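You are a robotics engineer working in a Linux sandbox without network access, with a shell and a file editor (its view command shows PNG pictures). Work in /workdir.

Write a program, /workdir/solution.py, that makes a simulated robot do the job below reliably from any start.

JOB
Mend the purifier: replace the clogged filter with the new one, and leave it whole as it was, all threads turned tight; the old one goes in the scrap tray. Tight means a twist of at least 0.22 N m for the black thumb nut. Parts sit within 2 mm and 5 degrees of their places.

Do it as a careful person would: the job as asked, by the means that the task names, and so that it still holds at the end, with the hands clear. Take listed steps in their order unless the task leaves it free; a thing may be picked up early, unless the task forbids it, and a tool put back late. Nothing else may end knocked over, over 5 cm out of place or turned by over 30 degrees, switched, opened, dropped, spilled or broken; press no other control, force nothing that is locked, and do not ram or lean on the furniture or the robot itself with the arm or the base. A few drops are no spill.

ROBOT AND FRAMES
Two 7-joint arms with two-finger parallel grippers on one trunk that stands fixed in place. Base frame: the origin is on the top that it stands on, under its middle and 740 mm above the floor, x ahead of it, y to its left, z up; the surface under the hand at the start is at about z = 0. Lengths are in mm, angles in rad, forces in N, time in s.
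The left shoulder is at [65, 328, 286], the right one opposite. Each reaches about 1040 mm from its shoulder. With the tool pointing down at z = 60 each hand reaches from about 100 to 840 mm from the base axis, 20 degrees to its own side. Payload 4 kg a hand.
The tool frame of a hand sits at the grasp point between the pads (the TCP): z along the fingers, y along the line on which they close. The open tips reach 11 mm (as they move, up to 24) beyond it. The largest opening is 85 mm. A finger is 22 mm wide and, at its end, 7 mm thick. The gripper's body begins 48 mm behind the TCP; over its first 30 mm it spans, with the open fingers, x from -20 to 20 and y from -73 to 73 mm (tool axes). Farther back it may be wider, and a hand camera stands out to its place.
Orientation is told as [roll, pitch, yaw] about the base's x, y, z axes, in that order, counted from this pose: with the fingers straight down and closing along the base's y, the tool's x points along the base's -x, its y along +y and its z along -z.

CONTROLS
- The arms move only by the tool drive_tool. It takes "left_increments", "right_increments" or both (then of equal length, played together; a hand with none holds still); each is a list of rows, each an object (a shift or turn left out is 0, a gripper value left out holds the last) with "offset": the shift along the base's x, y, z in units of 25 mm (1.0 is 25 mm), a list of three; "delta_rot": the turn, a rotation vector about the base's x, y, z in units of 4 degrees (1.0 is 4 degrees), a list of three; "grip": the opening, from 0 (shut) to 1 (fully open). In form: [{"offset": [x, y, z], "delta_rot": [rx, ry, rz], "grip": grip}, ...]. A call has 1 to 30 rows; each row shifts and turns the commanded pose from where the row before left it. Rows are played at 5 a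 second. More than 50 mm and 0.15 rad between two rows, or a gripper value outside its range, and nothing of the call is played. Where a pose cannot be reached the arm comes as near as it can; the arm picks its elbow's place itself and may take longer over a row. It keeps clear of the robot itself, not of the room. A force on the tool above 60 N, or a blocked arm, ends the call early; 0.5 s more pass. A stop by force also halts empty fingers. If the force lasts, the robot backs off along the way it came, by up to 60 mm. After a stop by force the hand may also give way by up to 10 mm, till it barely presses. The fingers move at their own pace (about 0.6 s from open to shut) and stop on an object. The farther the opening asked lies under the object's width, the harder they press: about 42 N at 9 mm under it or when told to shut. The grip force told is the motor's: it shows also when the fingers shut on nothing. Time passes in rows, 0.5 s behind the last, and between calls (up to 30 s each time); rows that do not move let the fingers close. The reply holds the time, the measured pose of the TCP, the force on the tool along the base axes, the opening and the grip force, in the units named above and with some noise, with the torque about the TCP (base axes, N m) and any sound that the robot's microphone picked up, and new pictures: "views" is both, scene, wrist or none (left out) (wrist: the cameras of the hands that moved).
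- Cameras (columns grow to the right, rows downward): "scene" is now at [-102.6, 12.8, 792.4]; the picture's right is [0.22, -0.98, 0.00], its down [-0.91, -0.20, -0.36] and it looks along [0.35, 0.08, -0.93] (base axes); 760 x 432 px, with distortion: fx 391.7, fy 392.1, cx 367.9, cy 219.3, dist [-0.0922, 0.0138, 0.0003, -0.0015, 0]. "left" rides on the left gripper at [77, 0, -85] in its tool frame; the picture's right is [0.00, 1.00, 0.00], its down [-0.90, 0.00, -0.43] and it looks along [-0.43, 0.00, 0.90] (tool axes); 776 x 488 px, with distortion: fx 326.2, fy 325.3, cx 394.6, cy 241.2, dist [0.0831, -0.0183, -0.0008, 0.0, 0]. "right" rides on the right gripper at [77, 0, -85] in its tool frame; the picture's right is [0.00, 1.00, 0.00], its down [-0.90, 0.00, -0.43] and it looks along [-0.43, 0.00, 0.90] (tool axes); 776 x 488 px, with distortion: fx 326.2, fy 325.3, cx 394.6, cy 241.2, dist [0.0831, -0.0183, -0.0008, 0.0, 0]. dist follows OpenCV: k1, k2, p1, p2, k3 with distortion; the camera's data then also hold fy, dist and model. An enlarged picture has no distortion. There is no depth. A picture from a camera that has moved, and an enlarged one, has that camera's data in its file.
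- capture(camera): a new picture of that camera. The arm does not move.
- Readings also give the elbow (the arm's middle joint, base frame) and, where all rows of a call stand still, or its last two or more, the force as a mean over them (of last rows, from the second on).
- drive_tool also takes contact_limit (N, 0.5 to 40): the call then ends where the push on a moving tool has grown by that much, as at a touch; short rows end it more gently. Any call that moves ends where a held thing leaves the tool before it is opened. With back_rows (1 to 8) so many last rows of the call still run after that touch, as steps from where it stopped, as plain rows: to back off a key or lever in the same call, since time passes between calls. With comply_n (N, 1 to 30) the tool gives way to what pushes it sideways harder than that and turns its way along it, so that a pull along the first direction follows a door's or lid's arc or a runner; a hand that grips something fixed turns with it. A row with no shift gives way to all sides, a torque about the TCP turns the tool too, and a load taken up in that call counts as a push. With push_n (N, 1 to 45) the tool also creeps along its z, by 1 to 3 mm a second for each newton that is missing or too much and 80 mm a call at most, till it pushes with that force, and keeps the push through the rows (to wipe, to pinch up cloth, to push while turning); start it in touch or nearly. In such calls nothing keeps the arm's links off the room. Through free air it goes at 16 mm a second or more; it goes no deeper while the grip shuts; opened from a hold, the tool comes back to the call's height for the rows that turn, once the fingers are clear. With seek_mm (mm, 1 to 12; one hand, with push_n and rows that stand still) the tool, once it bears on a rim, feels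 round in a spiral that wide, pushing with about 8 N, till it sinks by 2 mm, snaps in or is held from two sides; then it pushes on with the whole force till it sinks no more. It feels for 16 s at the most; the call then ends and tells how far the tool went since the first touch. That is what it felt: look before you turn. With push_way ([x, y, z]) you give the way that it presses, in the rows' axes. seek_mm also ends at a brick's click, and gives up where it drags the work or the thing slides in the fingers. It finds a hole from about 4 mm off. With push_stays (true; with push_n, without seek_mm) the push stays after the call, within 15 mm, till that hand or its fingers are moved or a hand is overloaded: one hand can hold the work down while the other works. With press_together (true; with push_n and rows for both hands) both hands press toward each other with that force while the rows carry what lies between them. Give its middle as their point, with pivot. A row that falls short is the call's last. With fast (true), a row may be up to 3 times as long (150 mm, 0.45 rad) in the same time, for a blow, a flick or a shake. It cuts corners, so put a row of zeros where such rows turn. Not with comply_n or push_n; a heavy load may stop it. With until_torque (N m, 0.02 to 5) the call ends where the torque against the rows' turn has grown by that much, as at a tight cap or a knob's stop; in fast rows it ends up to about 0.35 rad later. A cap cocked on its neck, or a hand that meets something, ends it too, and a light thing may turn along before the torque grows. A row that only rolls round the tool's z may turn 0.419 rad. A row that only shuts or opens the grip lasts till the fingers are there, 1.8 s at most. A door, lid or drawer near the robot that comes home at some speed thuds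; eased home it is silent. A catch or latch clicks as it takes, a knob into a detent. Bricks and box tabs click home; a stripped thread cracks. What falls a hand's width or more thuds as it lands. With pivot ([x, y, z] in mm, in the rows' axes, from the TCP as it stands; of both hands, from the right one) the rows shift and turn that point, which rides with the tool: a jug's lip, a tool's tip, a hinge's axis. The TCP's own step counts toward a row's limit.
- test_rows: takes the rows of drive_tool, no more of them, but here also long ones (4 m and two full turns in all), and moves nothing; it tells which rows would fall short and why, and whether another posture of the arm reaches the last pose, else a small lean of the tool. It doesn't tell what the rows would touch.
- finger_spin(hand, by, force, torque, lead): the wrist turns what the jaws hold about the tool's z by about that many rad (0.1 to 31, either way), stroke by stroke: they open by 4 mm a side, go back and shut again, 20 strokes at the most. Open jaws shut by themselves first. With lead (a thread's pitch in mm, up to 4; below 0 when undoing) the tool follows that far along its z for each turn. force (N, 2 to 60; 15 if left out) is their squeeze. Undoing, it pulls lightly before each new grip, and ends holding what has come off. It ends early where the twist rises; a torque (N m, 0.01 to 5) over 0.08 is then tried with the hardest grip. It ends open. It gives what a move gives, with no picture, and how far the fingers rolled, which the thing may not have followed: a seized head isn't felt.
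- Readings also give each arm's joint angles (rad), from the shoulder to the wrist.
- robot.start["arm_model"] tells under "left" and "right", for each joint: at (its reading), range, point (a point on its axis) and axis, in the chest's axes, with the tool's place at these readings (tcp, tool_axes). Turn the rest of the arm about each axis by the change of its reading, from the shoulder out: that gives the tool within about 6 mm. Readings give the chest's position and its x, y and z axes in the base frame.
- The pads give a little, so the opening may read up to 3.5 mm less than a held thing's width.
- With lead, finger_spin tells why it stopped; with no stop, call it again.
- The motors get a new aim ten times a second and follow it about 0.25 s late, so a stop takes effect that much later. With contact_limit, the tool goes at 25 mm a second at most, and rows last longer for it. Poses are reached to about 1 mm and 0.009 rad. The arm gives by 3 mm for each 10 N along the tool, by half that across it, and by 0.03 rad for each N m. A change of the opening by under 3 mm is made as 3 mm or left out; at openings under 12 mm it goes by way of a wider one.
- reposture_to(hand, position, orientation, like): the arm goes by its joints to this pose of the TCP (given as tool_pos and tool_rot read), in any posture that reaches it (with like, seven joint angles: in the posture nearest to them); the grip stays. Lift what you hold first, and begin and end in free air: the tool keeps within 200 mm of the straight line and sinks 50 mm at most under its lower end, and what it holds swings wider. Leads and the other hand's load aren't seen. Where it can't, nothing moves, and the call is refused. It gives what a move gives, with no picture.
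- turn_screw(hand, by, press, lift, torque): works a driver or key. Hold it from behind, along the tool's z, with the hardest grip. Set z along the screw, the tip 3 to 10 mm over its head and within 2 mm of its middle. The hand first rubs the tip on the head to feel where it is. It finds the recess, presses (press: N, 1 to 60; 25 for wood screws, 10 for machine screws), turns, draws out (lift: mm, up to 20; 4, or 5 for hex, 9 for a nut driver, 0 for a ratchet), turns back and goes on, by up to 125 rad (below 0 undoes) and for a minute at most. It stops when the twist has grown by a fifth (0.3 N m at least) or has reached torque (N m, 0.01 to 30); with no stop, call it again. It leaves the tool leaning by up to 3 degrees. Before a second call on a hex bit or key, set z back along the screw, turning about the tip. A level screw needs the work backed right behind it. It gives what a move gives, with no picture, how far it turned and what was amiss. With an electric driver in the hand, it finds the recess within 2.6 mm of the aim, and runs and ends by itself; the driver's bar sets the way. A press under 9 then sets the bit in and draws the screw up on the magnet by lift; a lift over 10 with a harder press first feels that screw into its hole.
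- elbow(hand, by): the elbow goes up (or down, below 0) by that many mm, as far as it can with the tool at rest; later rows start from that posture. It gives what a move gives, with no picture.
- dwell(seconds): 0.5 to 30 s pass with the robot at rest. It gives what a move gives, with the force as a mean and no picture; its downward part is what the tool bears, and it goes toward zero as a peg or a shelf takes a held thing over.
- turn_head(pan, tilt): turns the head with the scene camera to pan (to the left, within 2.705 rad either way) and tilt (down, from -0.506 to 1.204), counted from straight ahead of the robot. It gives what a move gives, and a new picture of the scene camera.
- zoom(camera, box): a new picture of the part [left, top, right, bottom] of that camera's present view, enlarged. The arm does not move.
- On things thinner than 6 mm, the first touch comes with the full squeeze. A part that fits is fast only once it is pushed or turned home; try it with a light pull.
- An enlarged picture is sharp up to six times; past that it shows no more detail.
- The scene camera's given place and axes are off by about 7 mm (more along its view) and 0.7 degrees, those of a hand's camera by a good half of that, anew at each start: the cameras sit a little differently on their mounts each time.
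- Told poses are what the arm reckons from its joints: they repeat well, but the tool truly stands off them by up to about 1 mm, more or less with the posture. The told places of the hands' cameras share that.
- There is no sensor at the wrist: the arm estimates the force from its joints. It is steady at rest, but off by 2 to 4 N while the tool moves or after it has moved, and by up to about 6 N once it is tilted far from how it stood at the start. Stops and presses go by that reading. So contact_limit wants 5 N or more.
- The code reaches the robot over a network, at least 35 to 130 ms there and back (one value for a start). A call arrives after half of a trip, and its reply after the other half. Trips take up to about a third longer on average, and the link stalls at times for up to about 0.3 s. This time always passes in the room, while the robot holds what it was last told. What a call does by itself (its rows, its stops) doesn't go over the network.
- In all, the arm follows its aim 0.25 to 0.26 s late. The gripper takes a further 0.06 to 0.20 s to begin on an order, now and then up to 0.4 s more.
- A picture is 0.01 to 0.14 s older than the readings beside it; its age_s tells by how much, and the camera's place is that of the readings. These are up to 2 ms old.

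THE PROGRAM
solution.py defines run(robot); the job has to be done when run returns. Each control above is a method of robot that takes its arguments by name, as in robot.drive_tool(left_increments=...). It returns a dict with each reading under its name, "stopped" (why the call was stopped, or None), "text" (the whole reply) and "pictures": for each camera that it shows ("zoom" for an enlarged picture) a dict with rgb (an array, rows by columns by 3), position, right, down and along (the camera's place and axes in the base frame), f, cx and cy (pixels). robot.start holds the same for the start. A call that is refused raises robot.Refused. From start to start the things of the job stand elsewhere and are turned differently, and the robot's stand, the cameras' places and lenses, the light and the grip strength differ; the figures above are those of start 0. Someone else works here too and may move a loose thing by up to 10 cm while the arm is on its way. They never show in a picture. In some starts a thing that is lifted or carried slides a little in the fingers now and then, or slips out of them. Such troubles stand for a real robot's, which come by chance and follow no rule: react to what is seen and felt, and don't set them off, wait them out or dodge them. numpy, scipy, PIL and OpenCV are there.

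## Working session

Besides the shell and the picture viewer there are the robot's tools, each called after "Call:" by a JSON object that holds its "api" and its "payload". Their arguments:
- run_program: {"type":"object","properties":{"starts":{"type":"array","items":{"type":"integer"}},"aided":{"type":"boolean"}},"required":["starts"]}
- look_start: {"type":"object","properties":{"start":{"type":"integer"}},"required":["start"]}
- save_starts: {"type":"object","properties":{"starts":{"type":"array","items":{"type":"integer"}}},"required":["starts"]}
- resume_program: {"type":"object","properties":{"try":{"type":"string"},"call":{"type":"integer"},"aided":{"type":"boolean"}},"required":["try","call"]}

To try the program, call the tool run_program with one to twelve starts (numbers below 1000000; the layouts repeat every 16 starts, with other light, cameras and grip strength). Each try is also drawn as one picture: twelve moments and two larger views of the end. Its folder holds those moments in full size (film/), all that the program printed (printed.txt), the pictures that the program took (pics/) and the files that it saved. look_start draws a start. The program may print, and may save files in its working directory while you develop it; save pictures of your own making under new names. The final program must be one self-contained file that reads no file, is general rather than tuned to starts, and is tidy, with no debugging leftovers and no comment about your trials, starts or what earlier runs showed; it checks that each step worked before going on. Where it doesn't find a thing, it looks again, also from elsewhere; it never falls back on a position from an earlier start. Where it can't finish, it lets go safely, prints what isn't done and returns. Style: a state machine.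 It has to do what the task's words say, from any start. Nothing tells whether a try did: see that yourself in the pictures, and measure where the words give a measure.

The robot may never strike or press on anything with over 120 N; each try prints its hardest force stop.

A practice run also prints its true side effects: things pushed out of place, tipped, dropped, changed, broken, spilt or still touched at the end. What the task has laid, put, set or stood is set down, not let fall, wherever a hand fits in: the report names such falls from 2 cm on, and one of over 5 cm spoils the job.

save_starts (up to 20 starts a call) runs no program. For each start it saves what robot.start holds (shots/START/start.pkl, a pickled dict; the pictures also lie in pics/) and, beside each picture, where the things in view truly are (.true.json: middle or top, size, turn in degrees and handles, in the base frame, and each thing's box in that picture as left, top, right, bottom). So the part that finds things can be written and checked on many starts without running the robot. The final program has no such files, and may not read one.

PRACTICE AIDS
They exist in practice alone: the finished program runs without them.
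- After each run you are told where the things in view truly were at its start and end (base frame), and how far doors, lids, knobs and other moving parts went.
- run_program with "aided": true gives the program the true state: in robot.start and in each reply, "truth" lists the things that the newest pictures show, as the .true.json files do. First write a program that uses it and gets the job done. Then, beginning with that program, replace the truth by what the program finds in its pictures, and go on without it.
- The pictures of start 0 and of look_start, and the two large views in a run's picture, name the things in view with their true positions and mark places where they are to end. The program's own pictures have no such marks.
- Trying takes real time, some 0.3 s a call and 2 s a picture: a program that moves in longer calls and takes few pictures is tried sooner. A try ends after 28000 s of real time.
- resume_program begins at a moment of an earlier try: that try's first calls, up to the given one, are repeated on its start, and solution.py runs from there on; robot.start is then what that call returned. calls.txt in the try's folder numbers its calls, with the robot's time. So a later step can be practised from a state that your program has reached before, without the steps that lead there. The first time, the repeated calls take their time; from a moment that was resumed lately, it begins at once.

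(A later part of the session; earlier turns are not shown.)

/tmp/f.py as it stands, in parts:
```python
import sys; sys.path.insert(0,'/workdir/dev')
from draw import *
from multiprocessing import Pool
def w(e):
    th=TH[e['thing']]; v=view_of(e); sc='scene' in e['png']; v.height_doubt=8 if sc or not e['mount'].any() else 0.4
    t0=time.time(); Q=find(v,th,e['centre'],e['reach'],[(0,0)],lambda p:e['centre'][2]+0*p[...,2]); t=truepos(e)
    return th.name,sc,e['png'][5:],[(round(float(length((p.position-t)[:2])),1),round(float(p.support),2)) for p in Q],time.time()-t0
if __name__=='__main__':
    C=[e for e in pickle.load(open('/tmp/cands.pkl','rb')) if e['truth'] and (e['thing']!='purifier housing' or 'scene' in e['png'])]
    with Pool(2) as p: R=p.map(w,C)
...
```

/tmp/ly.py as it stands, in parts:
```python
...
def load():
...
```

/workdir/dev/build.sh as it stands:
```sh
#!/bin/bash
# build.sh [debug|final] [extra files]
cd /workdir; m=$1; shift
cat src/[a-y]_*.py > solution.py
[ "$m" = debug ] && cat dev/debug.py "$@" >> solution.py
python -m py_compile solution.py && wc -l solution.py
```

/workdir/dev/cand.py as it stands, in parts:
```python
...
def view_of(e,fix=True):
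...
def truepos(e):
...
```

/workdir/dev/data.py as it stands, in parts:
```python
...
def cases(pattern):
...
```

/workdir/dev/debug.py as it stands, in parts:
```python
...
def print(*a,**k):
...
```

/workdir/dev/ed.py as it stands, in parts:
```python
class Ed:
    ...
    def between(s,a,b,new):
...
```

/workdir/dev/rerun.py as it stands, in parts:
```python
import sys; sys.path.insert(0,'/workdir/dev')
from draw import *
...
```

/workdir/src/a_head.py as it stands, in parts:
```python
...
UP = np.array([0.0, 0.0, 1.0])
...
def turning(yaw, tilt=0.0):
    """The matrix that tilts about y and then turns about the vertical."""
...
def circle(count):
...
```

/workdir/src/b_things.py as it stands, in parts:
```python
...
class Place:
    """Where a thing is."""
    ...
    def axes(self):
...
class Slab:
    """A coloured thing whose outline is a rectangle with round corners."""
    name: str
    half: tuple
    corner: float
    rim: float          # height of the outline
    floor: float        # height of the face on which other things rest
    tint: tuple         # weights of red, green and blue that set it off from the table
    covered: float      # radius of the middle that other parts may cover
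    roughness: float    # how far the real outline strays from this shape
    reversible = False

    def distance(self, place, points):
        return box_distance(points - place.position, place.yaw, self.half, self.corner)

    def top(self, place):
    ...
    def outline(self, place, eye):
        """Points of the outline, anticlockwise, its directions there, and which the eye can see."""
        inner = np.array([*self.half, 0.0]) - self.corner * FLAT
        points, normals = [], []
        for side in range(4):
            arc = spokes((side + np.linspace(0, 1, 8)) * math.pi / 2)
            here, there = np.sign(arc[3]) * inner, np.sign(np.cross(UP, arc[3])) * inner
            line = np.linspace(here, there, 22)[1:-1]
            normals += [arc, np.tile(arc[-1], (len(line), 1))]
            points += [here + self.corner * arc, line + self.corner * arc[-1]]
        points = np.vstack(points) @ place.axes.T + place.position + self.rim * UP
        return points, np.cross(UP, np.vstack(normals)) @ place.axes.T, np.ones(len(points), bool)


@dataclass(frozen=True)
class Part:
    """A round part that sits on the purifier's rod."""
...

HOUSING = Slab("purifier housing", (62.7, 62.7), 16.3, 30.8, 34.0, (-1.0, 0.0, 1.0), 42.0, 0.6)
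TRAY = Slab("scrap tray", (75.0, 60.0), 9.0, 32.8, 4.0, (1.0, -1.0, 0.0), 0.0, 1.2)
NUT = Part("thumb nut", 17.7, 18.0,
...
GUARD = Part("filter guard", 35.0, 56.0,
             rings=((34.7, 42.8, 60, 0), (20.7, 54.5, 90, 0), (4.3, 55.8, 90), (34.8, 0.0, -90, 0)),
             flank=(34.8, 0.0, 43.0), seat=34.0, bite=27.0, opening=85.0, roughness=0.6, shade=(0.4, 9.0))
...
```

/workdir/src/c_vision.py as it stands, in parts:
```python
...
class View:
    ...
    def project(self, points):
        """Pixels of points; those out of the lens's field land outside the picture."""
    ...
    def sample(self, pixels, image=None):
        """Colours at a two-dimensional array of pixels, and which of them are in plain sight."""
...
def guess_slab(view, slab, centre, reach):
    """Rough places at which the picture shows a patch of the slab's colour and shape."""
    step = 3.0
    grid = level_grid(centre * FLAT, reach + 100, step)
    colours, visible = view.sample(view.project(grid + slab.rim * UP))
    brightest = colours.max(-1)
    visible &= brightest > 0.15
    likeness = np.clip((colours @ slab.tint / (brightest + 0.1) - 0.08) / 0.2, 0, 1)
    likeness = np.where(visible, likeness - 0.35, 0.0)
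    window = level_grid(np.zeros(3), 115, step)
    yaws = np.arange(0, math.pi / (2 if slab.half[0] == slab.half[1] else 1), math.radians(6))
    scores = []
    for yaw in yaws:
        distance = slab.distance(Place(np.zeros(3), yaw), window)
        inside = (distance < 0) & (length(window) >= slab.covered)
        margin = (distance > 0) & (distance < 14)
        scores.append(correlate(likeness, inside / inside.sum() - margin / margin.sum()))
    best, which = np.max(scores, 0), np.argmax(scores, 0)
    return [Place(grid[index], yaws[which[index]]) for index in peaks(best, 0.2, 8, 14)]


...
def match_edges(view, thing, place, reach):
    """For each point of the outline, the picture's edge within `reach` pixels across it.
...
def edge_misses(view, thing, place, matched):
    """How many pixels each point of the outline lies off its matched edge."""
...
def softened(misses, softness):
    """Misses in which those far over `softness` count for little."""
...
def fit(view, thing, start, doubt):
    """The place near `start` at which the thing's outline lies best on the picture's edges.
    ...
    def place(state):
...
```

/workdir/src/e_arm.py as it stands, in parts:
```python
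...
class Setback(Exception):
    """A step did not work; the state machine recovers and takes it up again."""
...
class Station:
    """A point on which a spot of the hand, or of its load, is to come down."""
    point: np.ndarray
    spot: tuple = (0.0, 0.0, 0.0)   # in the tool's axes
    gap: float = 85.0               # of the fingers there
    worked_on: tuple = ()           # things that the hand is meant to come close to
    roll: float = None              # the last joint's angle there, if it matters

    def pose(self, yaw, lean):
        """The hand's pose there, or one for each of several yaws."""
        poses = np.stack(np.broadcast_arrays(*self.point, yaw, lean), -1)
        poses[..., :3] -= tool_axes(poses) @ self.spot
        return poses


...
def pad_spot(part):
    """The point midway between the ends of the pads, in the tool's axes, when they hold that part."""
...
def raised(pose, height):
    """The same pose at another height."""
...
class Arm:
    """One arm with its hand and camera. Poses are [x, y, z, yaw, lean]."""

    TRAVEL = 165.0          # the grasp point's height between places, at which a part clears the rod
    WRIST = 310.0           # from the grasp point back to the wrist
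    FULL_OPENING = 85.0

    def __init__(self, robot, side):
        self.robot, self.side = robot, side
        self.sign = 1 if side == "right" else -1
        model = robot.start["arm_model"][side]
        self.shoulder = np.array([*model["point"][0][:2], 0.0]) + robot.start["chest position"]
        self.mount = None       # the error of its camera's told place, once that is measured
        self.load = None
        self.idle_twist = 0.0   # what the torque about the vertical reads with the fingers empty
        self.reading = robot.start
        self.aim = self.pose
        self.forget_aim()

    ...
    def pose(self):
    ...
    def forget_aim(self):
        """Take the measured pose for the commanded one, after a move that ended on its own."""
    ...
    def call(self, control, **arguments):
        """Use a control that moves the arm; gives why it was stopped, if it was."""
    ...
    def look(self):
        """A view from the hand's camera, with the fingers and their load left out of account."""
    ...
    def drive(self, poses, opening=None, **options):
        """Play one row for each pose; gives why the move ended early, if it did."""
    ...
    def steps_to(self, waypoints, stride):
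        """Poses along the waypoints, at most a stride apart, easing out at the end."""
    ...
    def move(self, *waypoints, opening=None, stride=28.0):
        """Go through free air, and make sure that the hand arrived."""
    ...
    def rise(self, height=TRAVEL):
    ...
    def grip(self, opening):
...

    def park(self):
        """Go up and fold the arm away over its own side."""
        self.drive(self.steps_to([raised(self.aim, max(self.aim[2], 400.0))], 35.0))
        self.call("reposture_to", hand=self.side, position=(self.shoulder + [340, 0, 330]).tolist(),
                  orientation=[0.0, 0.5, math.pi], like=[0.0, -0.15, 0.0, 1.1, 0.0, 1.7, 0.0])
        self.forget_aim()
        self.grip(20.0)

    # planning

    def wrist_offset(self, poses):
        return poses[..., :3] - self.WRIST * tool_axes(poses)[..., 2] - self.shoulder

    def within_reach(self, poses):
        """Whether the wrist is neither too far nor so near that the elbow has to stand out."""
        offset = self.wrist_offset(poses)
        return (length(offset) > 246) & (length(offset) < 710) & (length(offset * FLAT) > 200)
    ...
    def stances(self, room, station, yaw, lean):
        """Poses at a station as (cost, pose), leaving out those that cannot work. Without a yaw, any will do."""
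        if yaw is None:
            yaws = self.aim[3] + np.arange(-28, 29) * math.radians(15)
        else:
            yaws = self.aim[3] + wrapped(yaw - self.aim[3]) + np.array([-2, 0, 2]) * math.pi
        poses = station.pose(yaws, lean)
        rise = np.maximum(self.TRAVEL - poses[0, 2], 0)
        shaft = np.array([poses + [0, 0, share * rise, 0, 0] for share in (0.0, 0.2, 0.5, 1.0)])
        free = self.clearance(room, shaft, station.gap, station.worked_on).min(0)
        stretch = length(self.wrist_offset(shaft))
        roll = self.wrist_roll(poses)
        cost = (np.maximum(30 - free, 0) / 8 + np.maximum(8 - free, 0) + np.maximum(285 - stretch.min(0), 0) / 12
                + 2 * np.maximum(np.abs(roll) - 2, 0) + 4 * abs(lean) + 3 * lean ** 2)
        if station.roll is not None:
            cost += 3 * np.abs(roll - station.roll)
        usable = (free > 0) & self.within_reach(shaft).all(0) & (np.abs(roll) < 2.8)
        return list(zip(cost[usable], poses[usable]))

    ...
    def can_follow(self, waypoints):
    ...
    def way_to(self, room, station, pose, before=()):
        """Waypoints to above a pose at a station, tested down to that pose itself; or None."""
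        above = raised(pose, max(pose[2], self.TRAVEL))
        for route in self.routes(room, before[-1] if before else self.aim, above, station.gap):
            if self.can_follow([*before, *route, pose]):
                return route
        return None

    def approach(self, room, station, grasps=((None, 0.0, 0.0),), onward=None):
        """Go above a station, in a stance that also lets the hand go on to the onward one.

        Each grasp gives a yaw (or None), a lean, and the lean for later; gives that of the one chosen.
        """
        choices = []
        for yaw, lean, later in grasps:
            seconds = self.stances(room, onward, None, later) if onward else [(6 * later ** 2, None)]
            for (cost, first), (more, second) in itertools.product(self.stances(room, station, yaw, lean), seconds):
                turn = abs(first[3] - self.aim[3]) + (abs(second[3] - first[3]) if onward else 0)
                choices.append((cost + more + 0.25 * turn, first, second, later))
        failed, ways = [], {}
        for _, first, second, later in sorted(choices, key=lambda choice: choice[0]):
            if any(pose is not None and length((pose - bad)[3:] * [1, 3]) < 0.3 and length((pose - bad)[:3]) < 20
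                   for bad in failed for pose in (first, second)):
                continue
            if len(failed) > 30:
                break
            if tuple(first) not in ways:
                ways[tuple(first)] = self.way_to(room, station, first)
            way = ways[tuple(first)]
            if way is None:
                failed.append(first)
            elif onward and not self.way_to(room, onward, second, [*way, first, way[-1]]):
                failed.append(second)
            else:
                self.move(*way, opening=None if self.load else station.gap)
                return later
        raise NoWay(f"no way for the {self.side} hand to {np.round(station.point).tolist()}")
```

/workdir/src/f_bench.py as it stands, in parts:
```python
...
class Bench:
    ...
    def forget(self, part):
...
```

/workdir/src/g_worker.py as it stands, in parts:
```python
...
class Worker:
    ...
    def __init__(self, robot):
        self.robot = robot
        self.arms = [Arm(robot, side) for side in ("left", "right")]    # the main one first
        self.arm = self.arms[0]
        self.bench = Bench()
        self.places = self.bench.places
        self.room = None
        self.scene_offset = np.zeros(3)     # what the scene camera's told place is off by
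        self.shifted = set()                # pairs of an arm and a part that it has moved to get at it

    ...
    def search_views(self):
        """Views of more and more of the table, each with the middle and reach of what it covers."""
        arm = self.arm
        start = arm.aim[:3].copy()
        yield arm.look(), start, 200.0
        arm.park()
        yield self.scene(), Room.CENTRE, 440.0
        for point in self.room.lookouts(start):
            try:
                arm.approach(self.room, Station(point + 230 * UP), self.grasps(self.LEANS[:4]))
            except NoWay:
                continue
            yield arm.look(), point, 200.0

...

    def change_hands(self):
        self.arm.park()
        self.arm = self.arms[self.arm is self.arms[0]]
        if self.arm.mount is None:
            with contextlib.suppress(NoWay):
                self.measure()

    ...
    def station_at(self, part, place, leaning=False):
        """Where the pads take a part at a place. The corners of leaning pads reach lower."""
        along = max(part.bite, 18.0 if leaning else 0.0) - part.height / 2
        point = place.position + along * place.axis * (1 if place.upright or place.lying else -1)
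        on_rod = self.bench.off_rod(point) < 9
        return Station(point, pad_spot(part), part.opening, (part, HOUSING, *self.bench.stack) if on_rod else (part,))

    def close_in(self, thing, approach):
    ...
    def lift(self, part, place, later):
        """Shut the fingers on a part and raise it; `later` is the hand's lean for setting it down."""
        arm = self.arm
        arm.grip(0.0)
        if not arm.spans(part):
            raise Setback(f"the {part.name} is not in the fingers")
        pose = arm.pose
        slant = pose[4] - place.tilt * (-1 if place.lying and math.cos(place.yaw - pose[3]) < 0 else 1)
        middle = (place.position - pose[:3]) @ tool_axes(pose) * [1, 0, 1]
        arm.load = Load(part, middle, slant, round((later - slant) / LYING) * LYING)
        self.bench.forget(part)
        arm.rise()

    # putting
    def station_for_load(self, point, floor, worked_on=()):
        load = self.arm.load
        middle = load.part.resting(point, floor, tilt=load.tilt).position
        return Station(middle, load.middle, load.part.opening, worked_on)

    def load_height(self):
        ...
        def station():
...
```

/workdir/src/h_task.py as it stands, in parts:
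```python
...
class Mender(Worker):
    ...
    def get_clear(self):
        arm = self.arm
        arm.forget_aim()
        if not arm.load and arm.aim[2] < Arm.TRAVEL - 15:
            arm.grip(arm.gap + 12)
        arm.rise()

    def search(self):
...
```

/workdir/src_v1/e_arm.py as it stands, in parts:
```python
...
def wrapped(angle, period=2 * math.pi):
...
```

View /tmp/m.png

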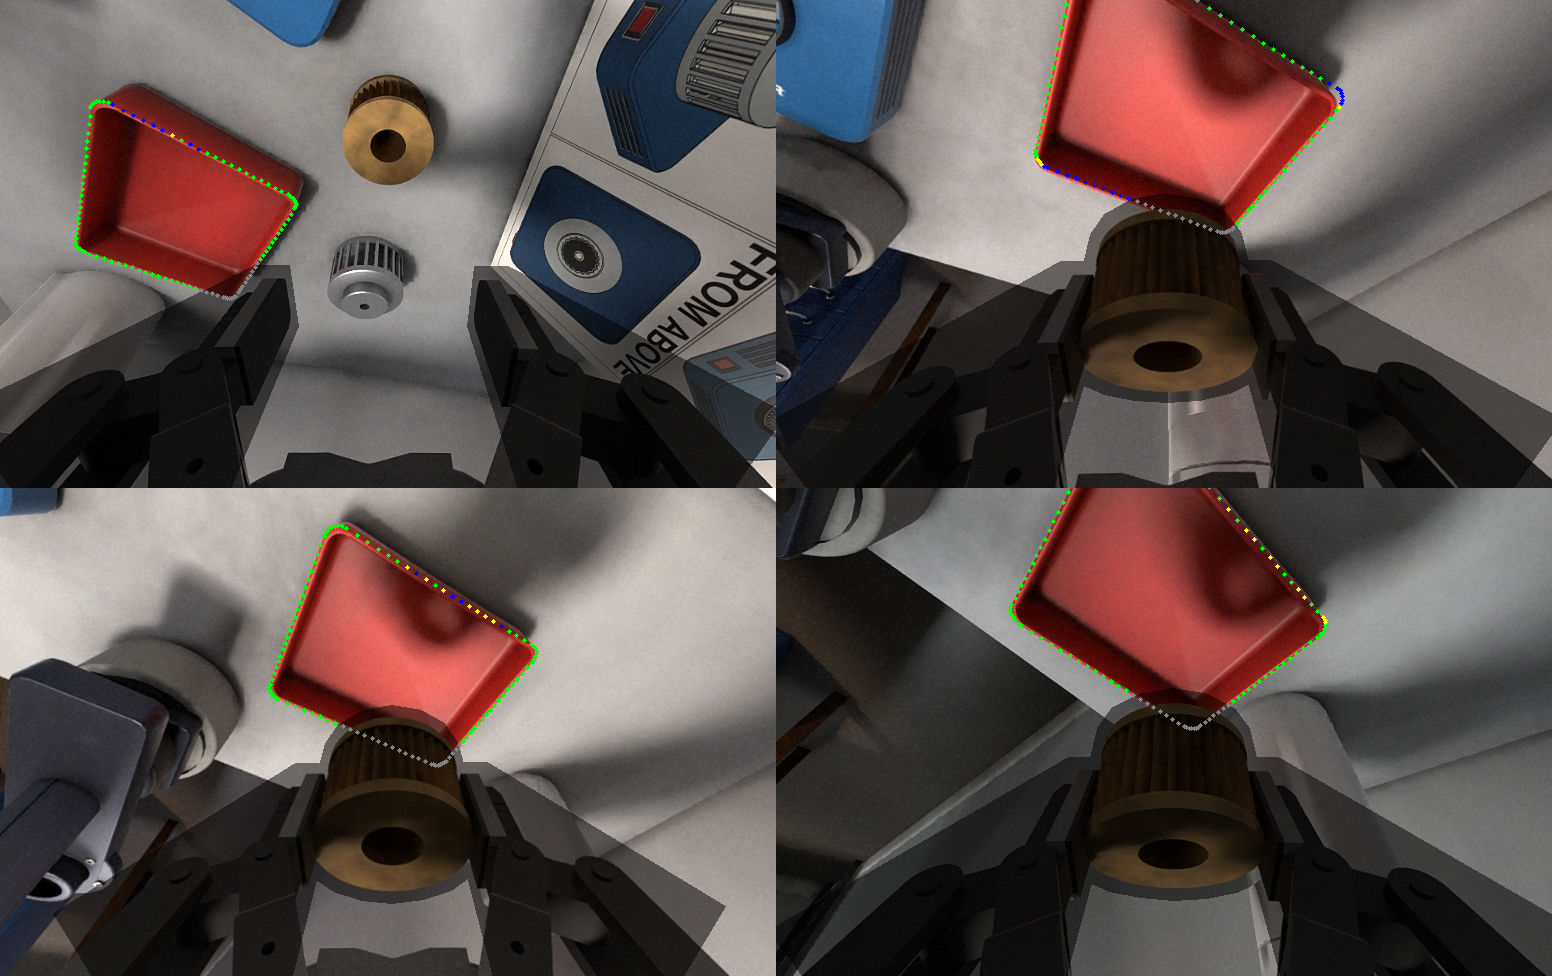

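```bash
cd /workdir; python - <<'E'
import sys; sys.path.insert(0,'/workdir/dev'); from ed import Ed
with Ed('src/b_things.py') as e:
    e.rep("""    rim: float          # height of the outline
""","""    rim: float          # height of the outline
    wall: tuple         # how far down and in its colour goes on from there
""")
    e.rep("""        points = np.vstack(points) @ place.axes.T + place.position + self.rim * UP
        return points, np.cross(UP, np.vstack(normals)) @ place.axes.T, np.ones(len(points), bool)
""","""        points = np.vstack(points) @ place.axes.T + place.position + self.rim * UP
        normals, (down, inward) = np.vstack(normals) @ place.axes.T, self.wall
        wall_shows = np.sum((eye - points) * (down * normals - inward * UP), 1) > 0
        points -= wall_shows[:, None] * (down * UP + inward * normals)
        return points, np.cross(UP, normals), np.ones(len(points), bool)
""")
    e.rep("16.3, 30.8, 34.0,","16.3, 30.8, (0.0, 0.0), 34.0,")
    e.rep("9.0, 32.8, 4.0,","9.0, 32.8, (31.0, 0.0), 4.0,")
with Ed('src/c_vision.py') as e:
    e.rep("""    colours, visible = view.sample(view.project(grid + slab.rim * UP))
    brightest = colours.max(-1)
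    visible &= brightest > 0.15
    likeness = np.clip((colours @ slab.tint / (brightest + 0.1) - 0.08) / 0.2, 0, 1)
    likeness = np.where(visible, likeness - 0.35, 0.0)
""","""    likeness = 1.0
    for height in {slab.rim, slab.rim - slab.wall[0]}:
        colours, visible = view.sample(view.project(grid + height * UP))
        brightest = colours.max(-1)
        tinted = np.clip((colours @ slab.tint / (brightest + 0.1) - 0.08) / 0.2, 0, 1)
        likeness = np.minimum(likeness, np.where(visible & (brightest > 0.15), tinted - 0.35, 0.0))
""")
E
dev/build.sh final; cat > /tmp/s3.py <<'E'
import sys; sys.path.insert(0,'/workdir/dev')
from rerun import *
C=[e for e in data.cases('runs/03[25]_*')+data.cases('runs/02[37]_*') if e['truth'] and e['thing']=='scrap tray' and 'scene' not in e['png'] and e.get('mount') is not None]
seen=set(); C=[e for e in C if not ((e['png']) in seen or seen.add((e['png'])))]
print(len(C))
V=[view_of(e) for e in C]
def pars(x): return replace(TRAY,half=(x[0],x[1]),corner=x[2],rim=x[3],wall=(x[4],x[5]))
x=np.array([75,60,9,32.8,31,0.]); 
for it in range(3):
    T=pars(x); P=[fit(v,T,Place(truepos(e),math.radians(e['truth']['yaw'])),np.array([8,8,.4,.3,1e-3])) for v,e in zip(V,C)]
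    print(x.round(1),np.round(sorted(p.support for p in P),2))
    M=[match_edges(v,T,p,5.) for v,p in zip(V,P)]
    def res(s):
        T=pars(s[:6]); return np.append(softened([edge_misses(v,T,Place(np.append(q[:2],0),q[2]),m) for v,q,m in zip(V,s[6:].reshape(-1,3),M)],1.0),(s[:6]-[75,60,9,32.8,31,0])/3)
    s=least_squares(res,np.concatenate([x]+[[*p.position[:2],p.yaw] for p in P]),max_nfev=12).x; x=s[:6]
print(x)
E
python /tmp/s3.py
```

```text
1619 solution.py
32
[75.  60.   9.  32.8 31.   0. ] [0.74 0.84 0.9  0.9  0.91 0.92 0.95 0.97 0.97 0.97 1.   1.   1.   1.
 1.   1.   1.   1.   1.   1.   1.   1.   1.   1.   1.   1.   1.   1.
 1.   1.   1.   1.  ]
[74.5 59.6 10.2 34.1 30.7  0.6] [0.94 0.95 0.95 0.96 1.   1.   1.   1.   1.   1.   1.   1.   1.   1.
 1.   1.   1.   1.   1.   1.   1.   1.   1.   1.   1.   1.   1.   1.
 1.   1.   1.   1.  ]
[74.5 59.6 10.2 34.  30.8  0.6] [0.94 0.95 0.95 0.96 1.   1.   1.   1.   1.   1.   1.   1.   1.   1.
 1.   1.   1.   1.   1.   1.   1.   1.   1.   1.   1.   1.   1.   1.
 1.   1.   1.   1.  ]
[74.53329502 59.56946543 10.21508286 34.05034321 30.82110853  0.55315903]
```

```bash
cd /workdir; python - <<'E'
import sys; sys.path.insert(0,'/workdir/dev'); from ed import Ed
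with Ed('src/b_things.py') as e:
    e.rep("(75.0, 60.0), 9.0, 32.8, (31.0, 0.0), 4.0,","(74.5, 59.6), 10.2, 34.0, (30.8, 0.6), 4.0,")
E
dev/build.sh final; python /tmp/s.py; python /tmp/f.py
```

```text
1619 solution.py
scrap tray 18 true [(0.94, '035_start8/pics/140_right.png'), (1.0, '032_start0/pics/112_right.png'), (1.0, '032_start1/pics/129_right.png'), (1.0, '032_start1/pics/139_right.png'), (1.0, '032_start1/pics/146_right.png'), (1.0, '032_start1/pics/149_right.png')] false [(0.07, '032_start1/pics/129_right.png'), (0.07, '035_start3/pics/165_right.png'), (0.09, '032_start1/pics/149_right.png'), (0.28, '035_start4/pics/154_right.png'), (0.33, '032_start1/pics/139_right.png'), (0.53, '035_start3/pics/133_right.png')]
purifier housing 167 true [(0.54, '035_start8/pics/022_right.png'), (0.7, '032_start2/pics/017_right.png'), (0.76, '035_start4/pics/035_right.png'), (0.79, '032_start1/pics/017_right.png'), (0.82, '032_start3/pics/218_right.png'), (0.82, '035_start10/pics/036_left.png')] false [(0.25, '035_start1/pics/034_right.png'), (0.27, '032_start3/pics/032_right.png'), (0.28, '032_start3/pics/194_right.png'), (0.29, '032_start1/pics/028_right.png'), (0.39, '035_start3/pics/257_right.png'), (0.41, '035_start3/pics/033_right.png')]
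BAD new filter 023_start1/pics/009_scene.png [(21.4, 0.81), (21.4, 0.81), (21.3, 0.81)]
BAD new filter 023_start2/pics/009_scene.png [(20.9, 0.66), (20.9, 0.66), (21.1, 0.63)]
BAD scrap tray 023_start9/pics/089_right.png [(3.7, 1.0)]
('purifier housing', True) 19 [4.6  0.7  0.   0.49] [8.6  1.   0.   1.24] [17.2   1.    0.    1.37]
('new filter', True) 16 [3.5  0.6  0.   2.87] [7.8  0.82 0.   4.15] [15.3   1.    0.    5.17]
('thumb nut', False) 34 [0.1  0.57 0.   0.44] [0.85 0.79 0.   0.94] [1.9  0.9  0.   2.33]
('filter guard', False) 30 [0.1  0.56 0.   0.55] [0.65 0.74 0.   0.92] [1.5  0.9  0.   2.31]
('scrap tray', False) 15 [0.3  0.88 0.   0.47] [0.7  1.   0.   0.73] [2.6  1.   0.63 0.8 ]
('new filter', False) 29 [0.1  0.75 0.   0.73] [1.1  0.87 0.   1.2 ] [1.6  1.   0.   2.11]
```

View /workdir/runs/035_start4/film.png

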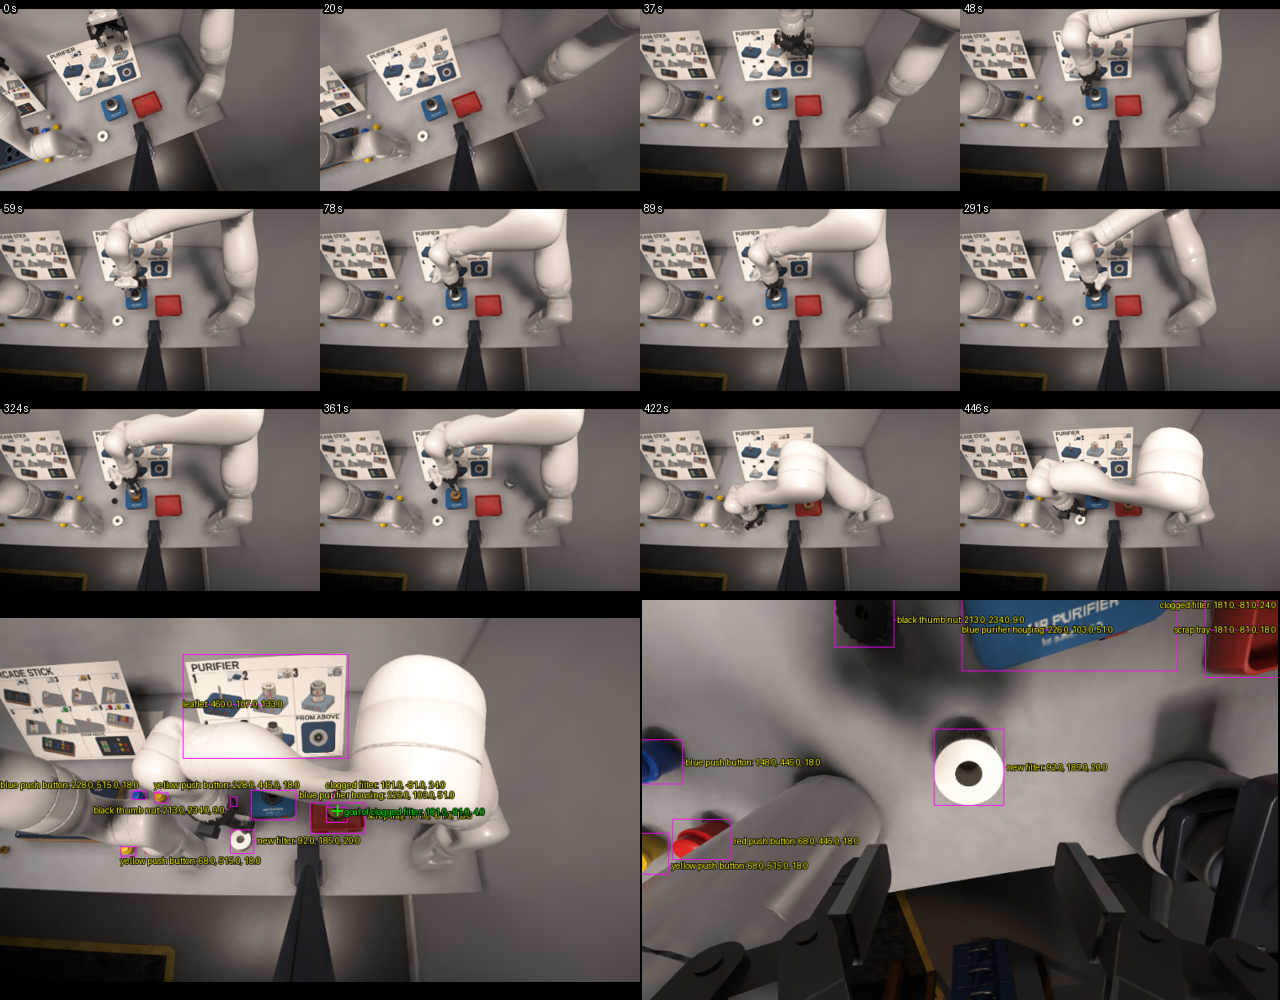

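```bash
cd /workdir; python - <<'E'
import sys; sys.path.insert(0,'/workdir/dev'); from ed import Ed
with Ed('src/e_arm.py') as e:
    e.rep("""    roll: float = None              # the last joint's angle there, if it matters
""","""    roll: float = None              # the last joint's angle there, if it matters
    yaw: float = None               # the hand's yaw there, if one is preferred
""")
    e.rep("""    WRIST = 310.0           # from the grasp point back to the wrist
""","""    LINKS = np.array([421.0, 314.0, 310.0])     # upper arm, forearm, and from the wrist to the grasp point
""")
    e.rep("self.WRIST *","self.LINKS[2] *")
    e.rep("""        self.load = None
        self.idle_twist""","""        self.load = None
        self.parked = False
        self.idle_twist""")
    e.between("    def park(self):","    # planning",'''    def get_up(self):
        """Rise, with a step aside if the robot itself is in the way."""
        for aside in (np.zeros(3), *(12 * circle(8))):
            goal = raised(self.aim, max(self.aim[2], self.TRAVEL)) + [*aside, 0, 0]
            if self.can_follow([goal]):
                return self.move(goal, stride=20.0)
        raise Setback(f"the {self.side} hand cannot rise")

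    def fold(self, inward, bends):
        """Go by the joints to a posture with the whole arm in one upright plane, so that the elbow stays in."""
        slopes, bearing = np.cumsum(bends), self.sign * inward
        hand = turning(bearing) @ [np.sin(slopes) @ self.LINKS, 0.0, np.cos(slopes) @ self.LINKS]
        stopped = self.call("reposture_to", hand=self.side, position=(self.shoulder + hand).tolist(),
                            orientation=[0.0, math.pi - slopes[2], wrapped(bearing + math.pi)],
                            like=[inward, bends[0], 0.0, bends[1], 0.0, bends[2], 0.0])
        self.forget_aim()
        if stopped:
            raise Setback(f"the {self.side} arm did not fold ({stopped})")

    def park(self):
        """Go up and lean the arm back, out of the way of the other one and of the scene camera."""
        if not self.parked:
            self.drive(self.steps_to([raised(self.aim, max(self.aim[2], 380.0))], 35.0))
            self.fold(0.0, (-0.5, 1.3, 1.55))
            self.grip(20.0)
            self.parked = True

    def unpark(self):
        if self.parked:
            self.parked = False
            self.fold(0.76, (0.35, 1.35, math.pi - 1.7))

''')
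    e.rep("""            yaws = self.aim[3] + np.arange(-28, 29) * math.radians(15)
""","""            middle = self.aim[3] + (0.0 if station.yaw is None else wrapped(station.yaw - self.aim[3]))
            yaws = middle + np.arange(-36, 37) * math.radians(15)
""")
    e.rep("""        usable = (free""","""        if station.yaw is not None:
            cost += 4 * (np.abs(wrapped(yaws - station.yaw)) > 0.01)
        usable = (free""")
    e.rep('''        """Waypoints to above a pose at a station, tested down to that pose itself; or None."""
        above = raised(pose, max(pose[2], self.TRAVEL))
''','''        """Waypoints to above a pose at a station, tested with some leeway down to that pose; or None."""
        above = raised(pose, max(pose[2], self.TRAVEL))
        leeway = [end + [*aside, 0, 0] for end in (above, pose) for aside in 8 * circle(4)]
''')
    e.rep("[*before, *route, pose]","[*before, *route, *leeway]")
    e.rep("""        choices = []
        for yaw, lean, later""","""        self.unpark()
        choices = []
        for yaw, lean, later""")
with Ed('src/g_worker.py') as e:
    e.rep("""        self.shifted = set() ""","""        self.guard_yaw = None               # the hand's yaw on taking the guard off, so that it goes back as it was
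        self.shifted = set() """)
    e.rep("""        return Station(point, pad_spot(part), part.opening, (part, HOUSING, *self.bench.stack) if on_rod else (part,))
""","""        worked_on = (part, HOUSING, *self.bench.stack) if on_rod else (part,)
        yaw = None if part is not GUARD else self.guard_yaw if on_rod else place.yaw
        return Station(point, pad_spot(part), part.opening, worked_on, yaw=yaw)
""")
    e.rep("""        self.bench.forget(part)
        arm.rise()
""","""        if part is GUARD and self.guard_yaw is None:
            self.guard_yaw = pose[3]
        self.bench.forget(part)
        arm.rise()
""")
    e.rep("""        return Station(middle, load.middle, load.part.opening, worked_on)
""","""        yaw = self.guard_yaw if load.part is GUARD and worked_on else None
        return Station(middle, load.middle, load.part.opening, worked_on, yaw=yaw)
""")
    e.rep("""        yield arm.look(), start, 200.0
        arm.park()
""","""        yield arm.look(), start, 200.0
        self.stow()
""")
    e.rep("""    def change_hands(self):
        self.arm.park()
""",'''    def stow(self):
        """Park the working arm, by way of the open air over the purifier."""
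        if not self.arm.parked:
            with contextlib.suppress(NoWay):
                self.arm.approach(self.room, Station(self.places[HOUSING].position + 300 * UP, roll=0.0))
            self.arm.park()

    def change_hands(self):
        self.stow()
''')
with Ed('src/h_task.py') as e:
    e.rep("""            arm.grip(arm.gap + 12)
        arm.rise()
""","""            arm.grip(arm.gap + 12)
        arm.get_up()
""")
E
dev/build.sh debug
```

```text
1731 solution.py
```

```bash
cd /workdir; python - <<'E'
import sys; sys.path.insert(0,'/workdir/dev'); from ed import Ed
with Ed('src/e_arm.py') as e:
    e.between("    def get_up(self):","    def fold(",'''    def get_up(self):
        """Rise, with a step aside if the robot itself is in the way."""
        for aside in (np.zeros(3), *(12 * circle(8))):
            goal = raised(self.aim, self.TRAVEL) + [*aside, 0, 0]
            if self.aim[2] < self.TRAVEL - 5 and self.can_follow([goal]):
                self.move(goal, stride=20.0)
        if self.aim[2] < self.TRAVEL - 5:
            raise Setback(f"the {self.side} hand cannot rise")

''')
E
dev/build.sh debug
```

```text
1732 solution.py
```

Call:
{"api": "run_program", "payload": {"starts": [4,3,6,7], "aided": true}}

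```text
start 4: the program ran to its end; ended at 772 s after 268 calls; force stops 0; side effects: none; picture: runs/036_start4/film.png
truly, at the start (base frame, mm): blue purifier housing middle [226.0, 103.0, 51.0], turned -87.0 degrees; new filter middle [87.0, 199.0, 20.0], turned -90.0 degrees; steel filter guard middle [226.0, 103.0, 62.0], turned -87.0 degrees; black thumb nut middle [226.0, 103.0, 99.0], turned -87.0 degrees; clogged filter middle [226.0, 103.0, 54.0], turned -87.0 degrees; scrap top [181.0, -81.0, 4.0], turned -88.0 degrees; leaflet middle [467.0, 720.0, 133.0], turned -90.0 degrees; leaflet middle [460.0, 107.0, 133.0], turned -87.0 degrees; small white push button middle [303.0, 480.0, 18.0], turned -90.0 degrees; blue push button middle [228.0, 515.0, 18.0], turned -90.0 degrees; yellow push button middle [228.0, 445.0, 18.0], turned -90.0 degrees; scrap tray middle [181.0, -81.0, 18.0], turned -88.0 degrees; wooden controller case middle [178.0, 720.0, 29.0], turned -90.0 degrees
truly, at the end (base frame, mm): blue purifier housing middle [226.0, 102.0, 51.0], turned -86.0 degrees; new filter middle [226.0, 102.0, 54.0], turned -90.0 degrees; steel filter guard middle [226.0, 102.0, 62.0], turned -86.0 degrees; black thumb nut middle [226.0, 102.0, 99.0], turned 131.0 degrees; clogged filter middle [182.0, -81.0, 24.0], turned -56.0 degrees; scrap top [181.0, -81.0, 4.0], turned -88.0 degrees; leaflet middle [460.0, 107.0, 133.0], turned -87.0 degrees; scrap tray middle [181.0, -81.0, 18.0], turned -88.0 degrees; yellow push button middle [228.0, 445.0, 18.0], turned -90.0 degrees
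Setback while trying to put the thumb nut back: the thumb nut has slipped out of the fingers
The thumb nut took a twist of about 0.47 N m.
The purifier is mended.

start 3: the program ran to its end; ended at 702 s after 244 calls; force stops 0; side effects: none; picture: runs/036_start3/film.png
truly, at the start (base frame, mm): blue purifier housing middle [160.0, 16.0, 51.0], turned -97.0 degrees; new filter middle [59.0, 190.0, 20.0], turned 125.0 degrees; steel filter guard middle [160.0, 16.0, 62.0], turned -97.0 degrees; black thumb nut middle [160.0, 16.0, 99.0], turned -97.0 degrees; scrap top [203.0, -193.0, 4.0], turned -84.0 degrees; leaflet middle [413.0, 155.0, 133.0], turned -103.0 degrees; scrap tray middle [203.0, -193.0, 18.0], turned -84.0 degrees; small white push button middle [303.0, 480.0, 18.0], turned -90.0 degrees; yellow push button middle [228.0, 445.0, 18.0], turned -90.0 degrees
truly, at the end (base frame, mm): blue purifier housing middle [158.0, 18.0, 51.0], turned -97.0 degrees; steel filter guard middle [159.0, 17.0, 62.0], turned -94.0 degrees; black thumb nut middle [158.0, 18.0, 99.0], turned 136.0 degrees; clogged filter middle [203.0, -194.0, 24.0], turned -113.0 degrees; scrap top [203.0, -193.0, 4.0], turned -84.0 degrees; scrap tray middle [203.0, -193.0, 18.0], turned -84.0 degrees; leaflet middle [413.0, 155.0, 133.0], turned -103.0 degrees
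The thumb nut took a twist of about 0.48 N m.
The purifier is mended.

start 6: the program ran to its end; ended at 1042 s after 279 calls; force stops 1, the hardest at 60 N; side effects: none; picture: runs/036_start6/film.png
truly, at the start (base frame, mm): blue purifier housing middle [206.0, 57.0, 51.0], turned -122.0 degrees; new filter middle [49.0, 184.0, 20.0], turned 122.0 degrees; steel filter guard middle [206.0, 57.0, 62.0], turned -122.0 degrees; black thumb nut middle [206.0, 57.0, 99.0], turned -122.0 degrees; clogged filter middle [206.0, 57.0, 54.0], turned -122.0 degrees; scrap top [82.0, -166.0, 4.0], turned -76.0 degrees; leaflet middle [444.0, 141.0, 133.0], turned -100.0 degrees; small white push button middle [303.0, 480.0, 18.0], turned -90.0 degrees; yellow push button middle [228.0, 445.0, 18.0], turned -90.0 degrees; scrap tray middle [82.0, -166.0, 18.0], turned -76.0 degrees; leaflet middle [467.0, 720.0, 133.0], turned -90.0 degrees
truly, at the end (base frame, mm): blue purifier housing middle [207.0, 57.0, 51.0], turned -123.0 degrees; new filter middle [206.0, 58.0, 54.0], turned 122.0 degrees; steel filter guard middle [213.0, 45.0, 80.0], turned -127.0 degrees; black thumb nut middle [235.0, 193.0, 9.0], turned -149.0 degrees; clogged filter middle [81.0, -167.0, 24.0], turned -122.0 degrees; scrap top [82.0, -166.0, 4.0], turned -76.0 degrees
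Setback while trying to put the guard back: the filter guard has slipped out of the fingers
Setback while trying to find what is missing: the right hand did not arrive (it fell short)
Setback while trying to find what is missing: the right hand did not arrive (it fell short)
Setback while trying to find what is missing: the right hand did not arrive (it fell short)
Setback while trying to find what is missing: the right hand did not arrive (it fell short)
Setback while trying to find what is missing: the right hand did not arrive (stopped in row 8 (right hand): the force on the tool passed its limit at 60 N (the readings are from after the stop); the commanded pose is now the measured one)
Setback while trying to find what is missing: the right hand did not arrive (stopped in row 7 (right hand): the arm was blocked (hand on something outside); the commanded pose is now the measured one)
Setback while trying to find what is missing: the right hand did not arrive (it fell short)
Not done: put the guard back; put the thumb nut back; run the thumb nut down its thread; turn the thumb nut tight

start 7: the program ran to its end; ended at 739 s after 295 calls; force stops 0; side effects: none; picture: runs/036_start7/film.png
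truly, at the start (base frame, mm): blue purifier housing middle [203.0, 77.0, 51.0], turned -117.0 degrees; new filter middle [70.0, 236.0, 20.0], turned 166.0 degrees; steel filter guard middle [203.0, 77.0, 62.0], turned -117.0 degrees; black thumb nut middle [203.0, 77.0, 99.0], turned -117.0 degrees; scrap top [129.0, -114.0, 4.0], turned -95.0 degrees; leaflet middle [408.0, -4.0, 133.0], turned -90.0 degrees; small white push button middle [303.0, 480.0, 18.0], turned -90.0 degrees; leaflet middle [467.0, 720.0, 133.0], turned -90.0 degrees; yellow push button middle [228.0, 445.0, 18.0], turned -90.0 degrees; blue push button middle [228.0, 515.0, 18.0], turned -90.0 degrees; scrap tray middle [129.0, -114.0, 18.0], turned -95.0 degrees
truly, at the end (base frame, mm): blue purifier housing middle [202.0, 76.0, 51.0], turned -119.0 degrees; steel filter guard middle [202.0, 76.0, 62.0], turned -77.0 degrees; black thumb nut middle [202.0, 76.0, 99.0], turned 176.0 degrees; clogged filter middle [130.0, -114.0, 24.0], turned -135.0 degrees; scrap top [129.0, -114.0, 4.0], turned -95.0 degrees; leaflet middle [408.0, -4.0, 133.0], turned -90.0 degrees; scrap tray middle [129.0, -114.0, 18.0], turned -95.0 degrees; yellow push button middle [228.0, 445.0, 18.0], turned -90.0 degrees
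Setback while trying to put the guard back: the filter guard has moved
The thumb nut took a twist of about 0.43 N m.
The purifier is mended.
```

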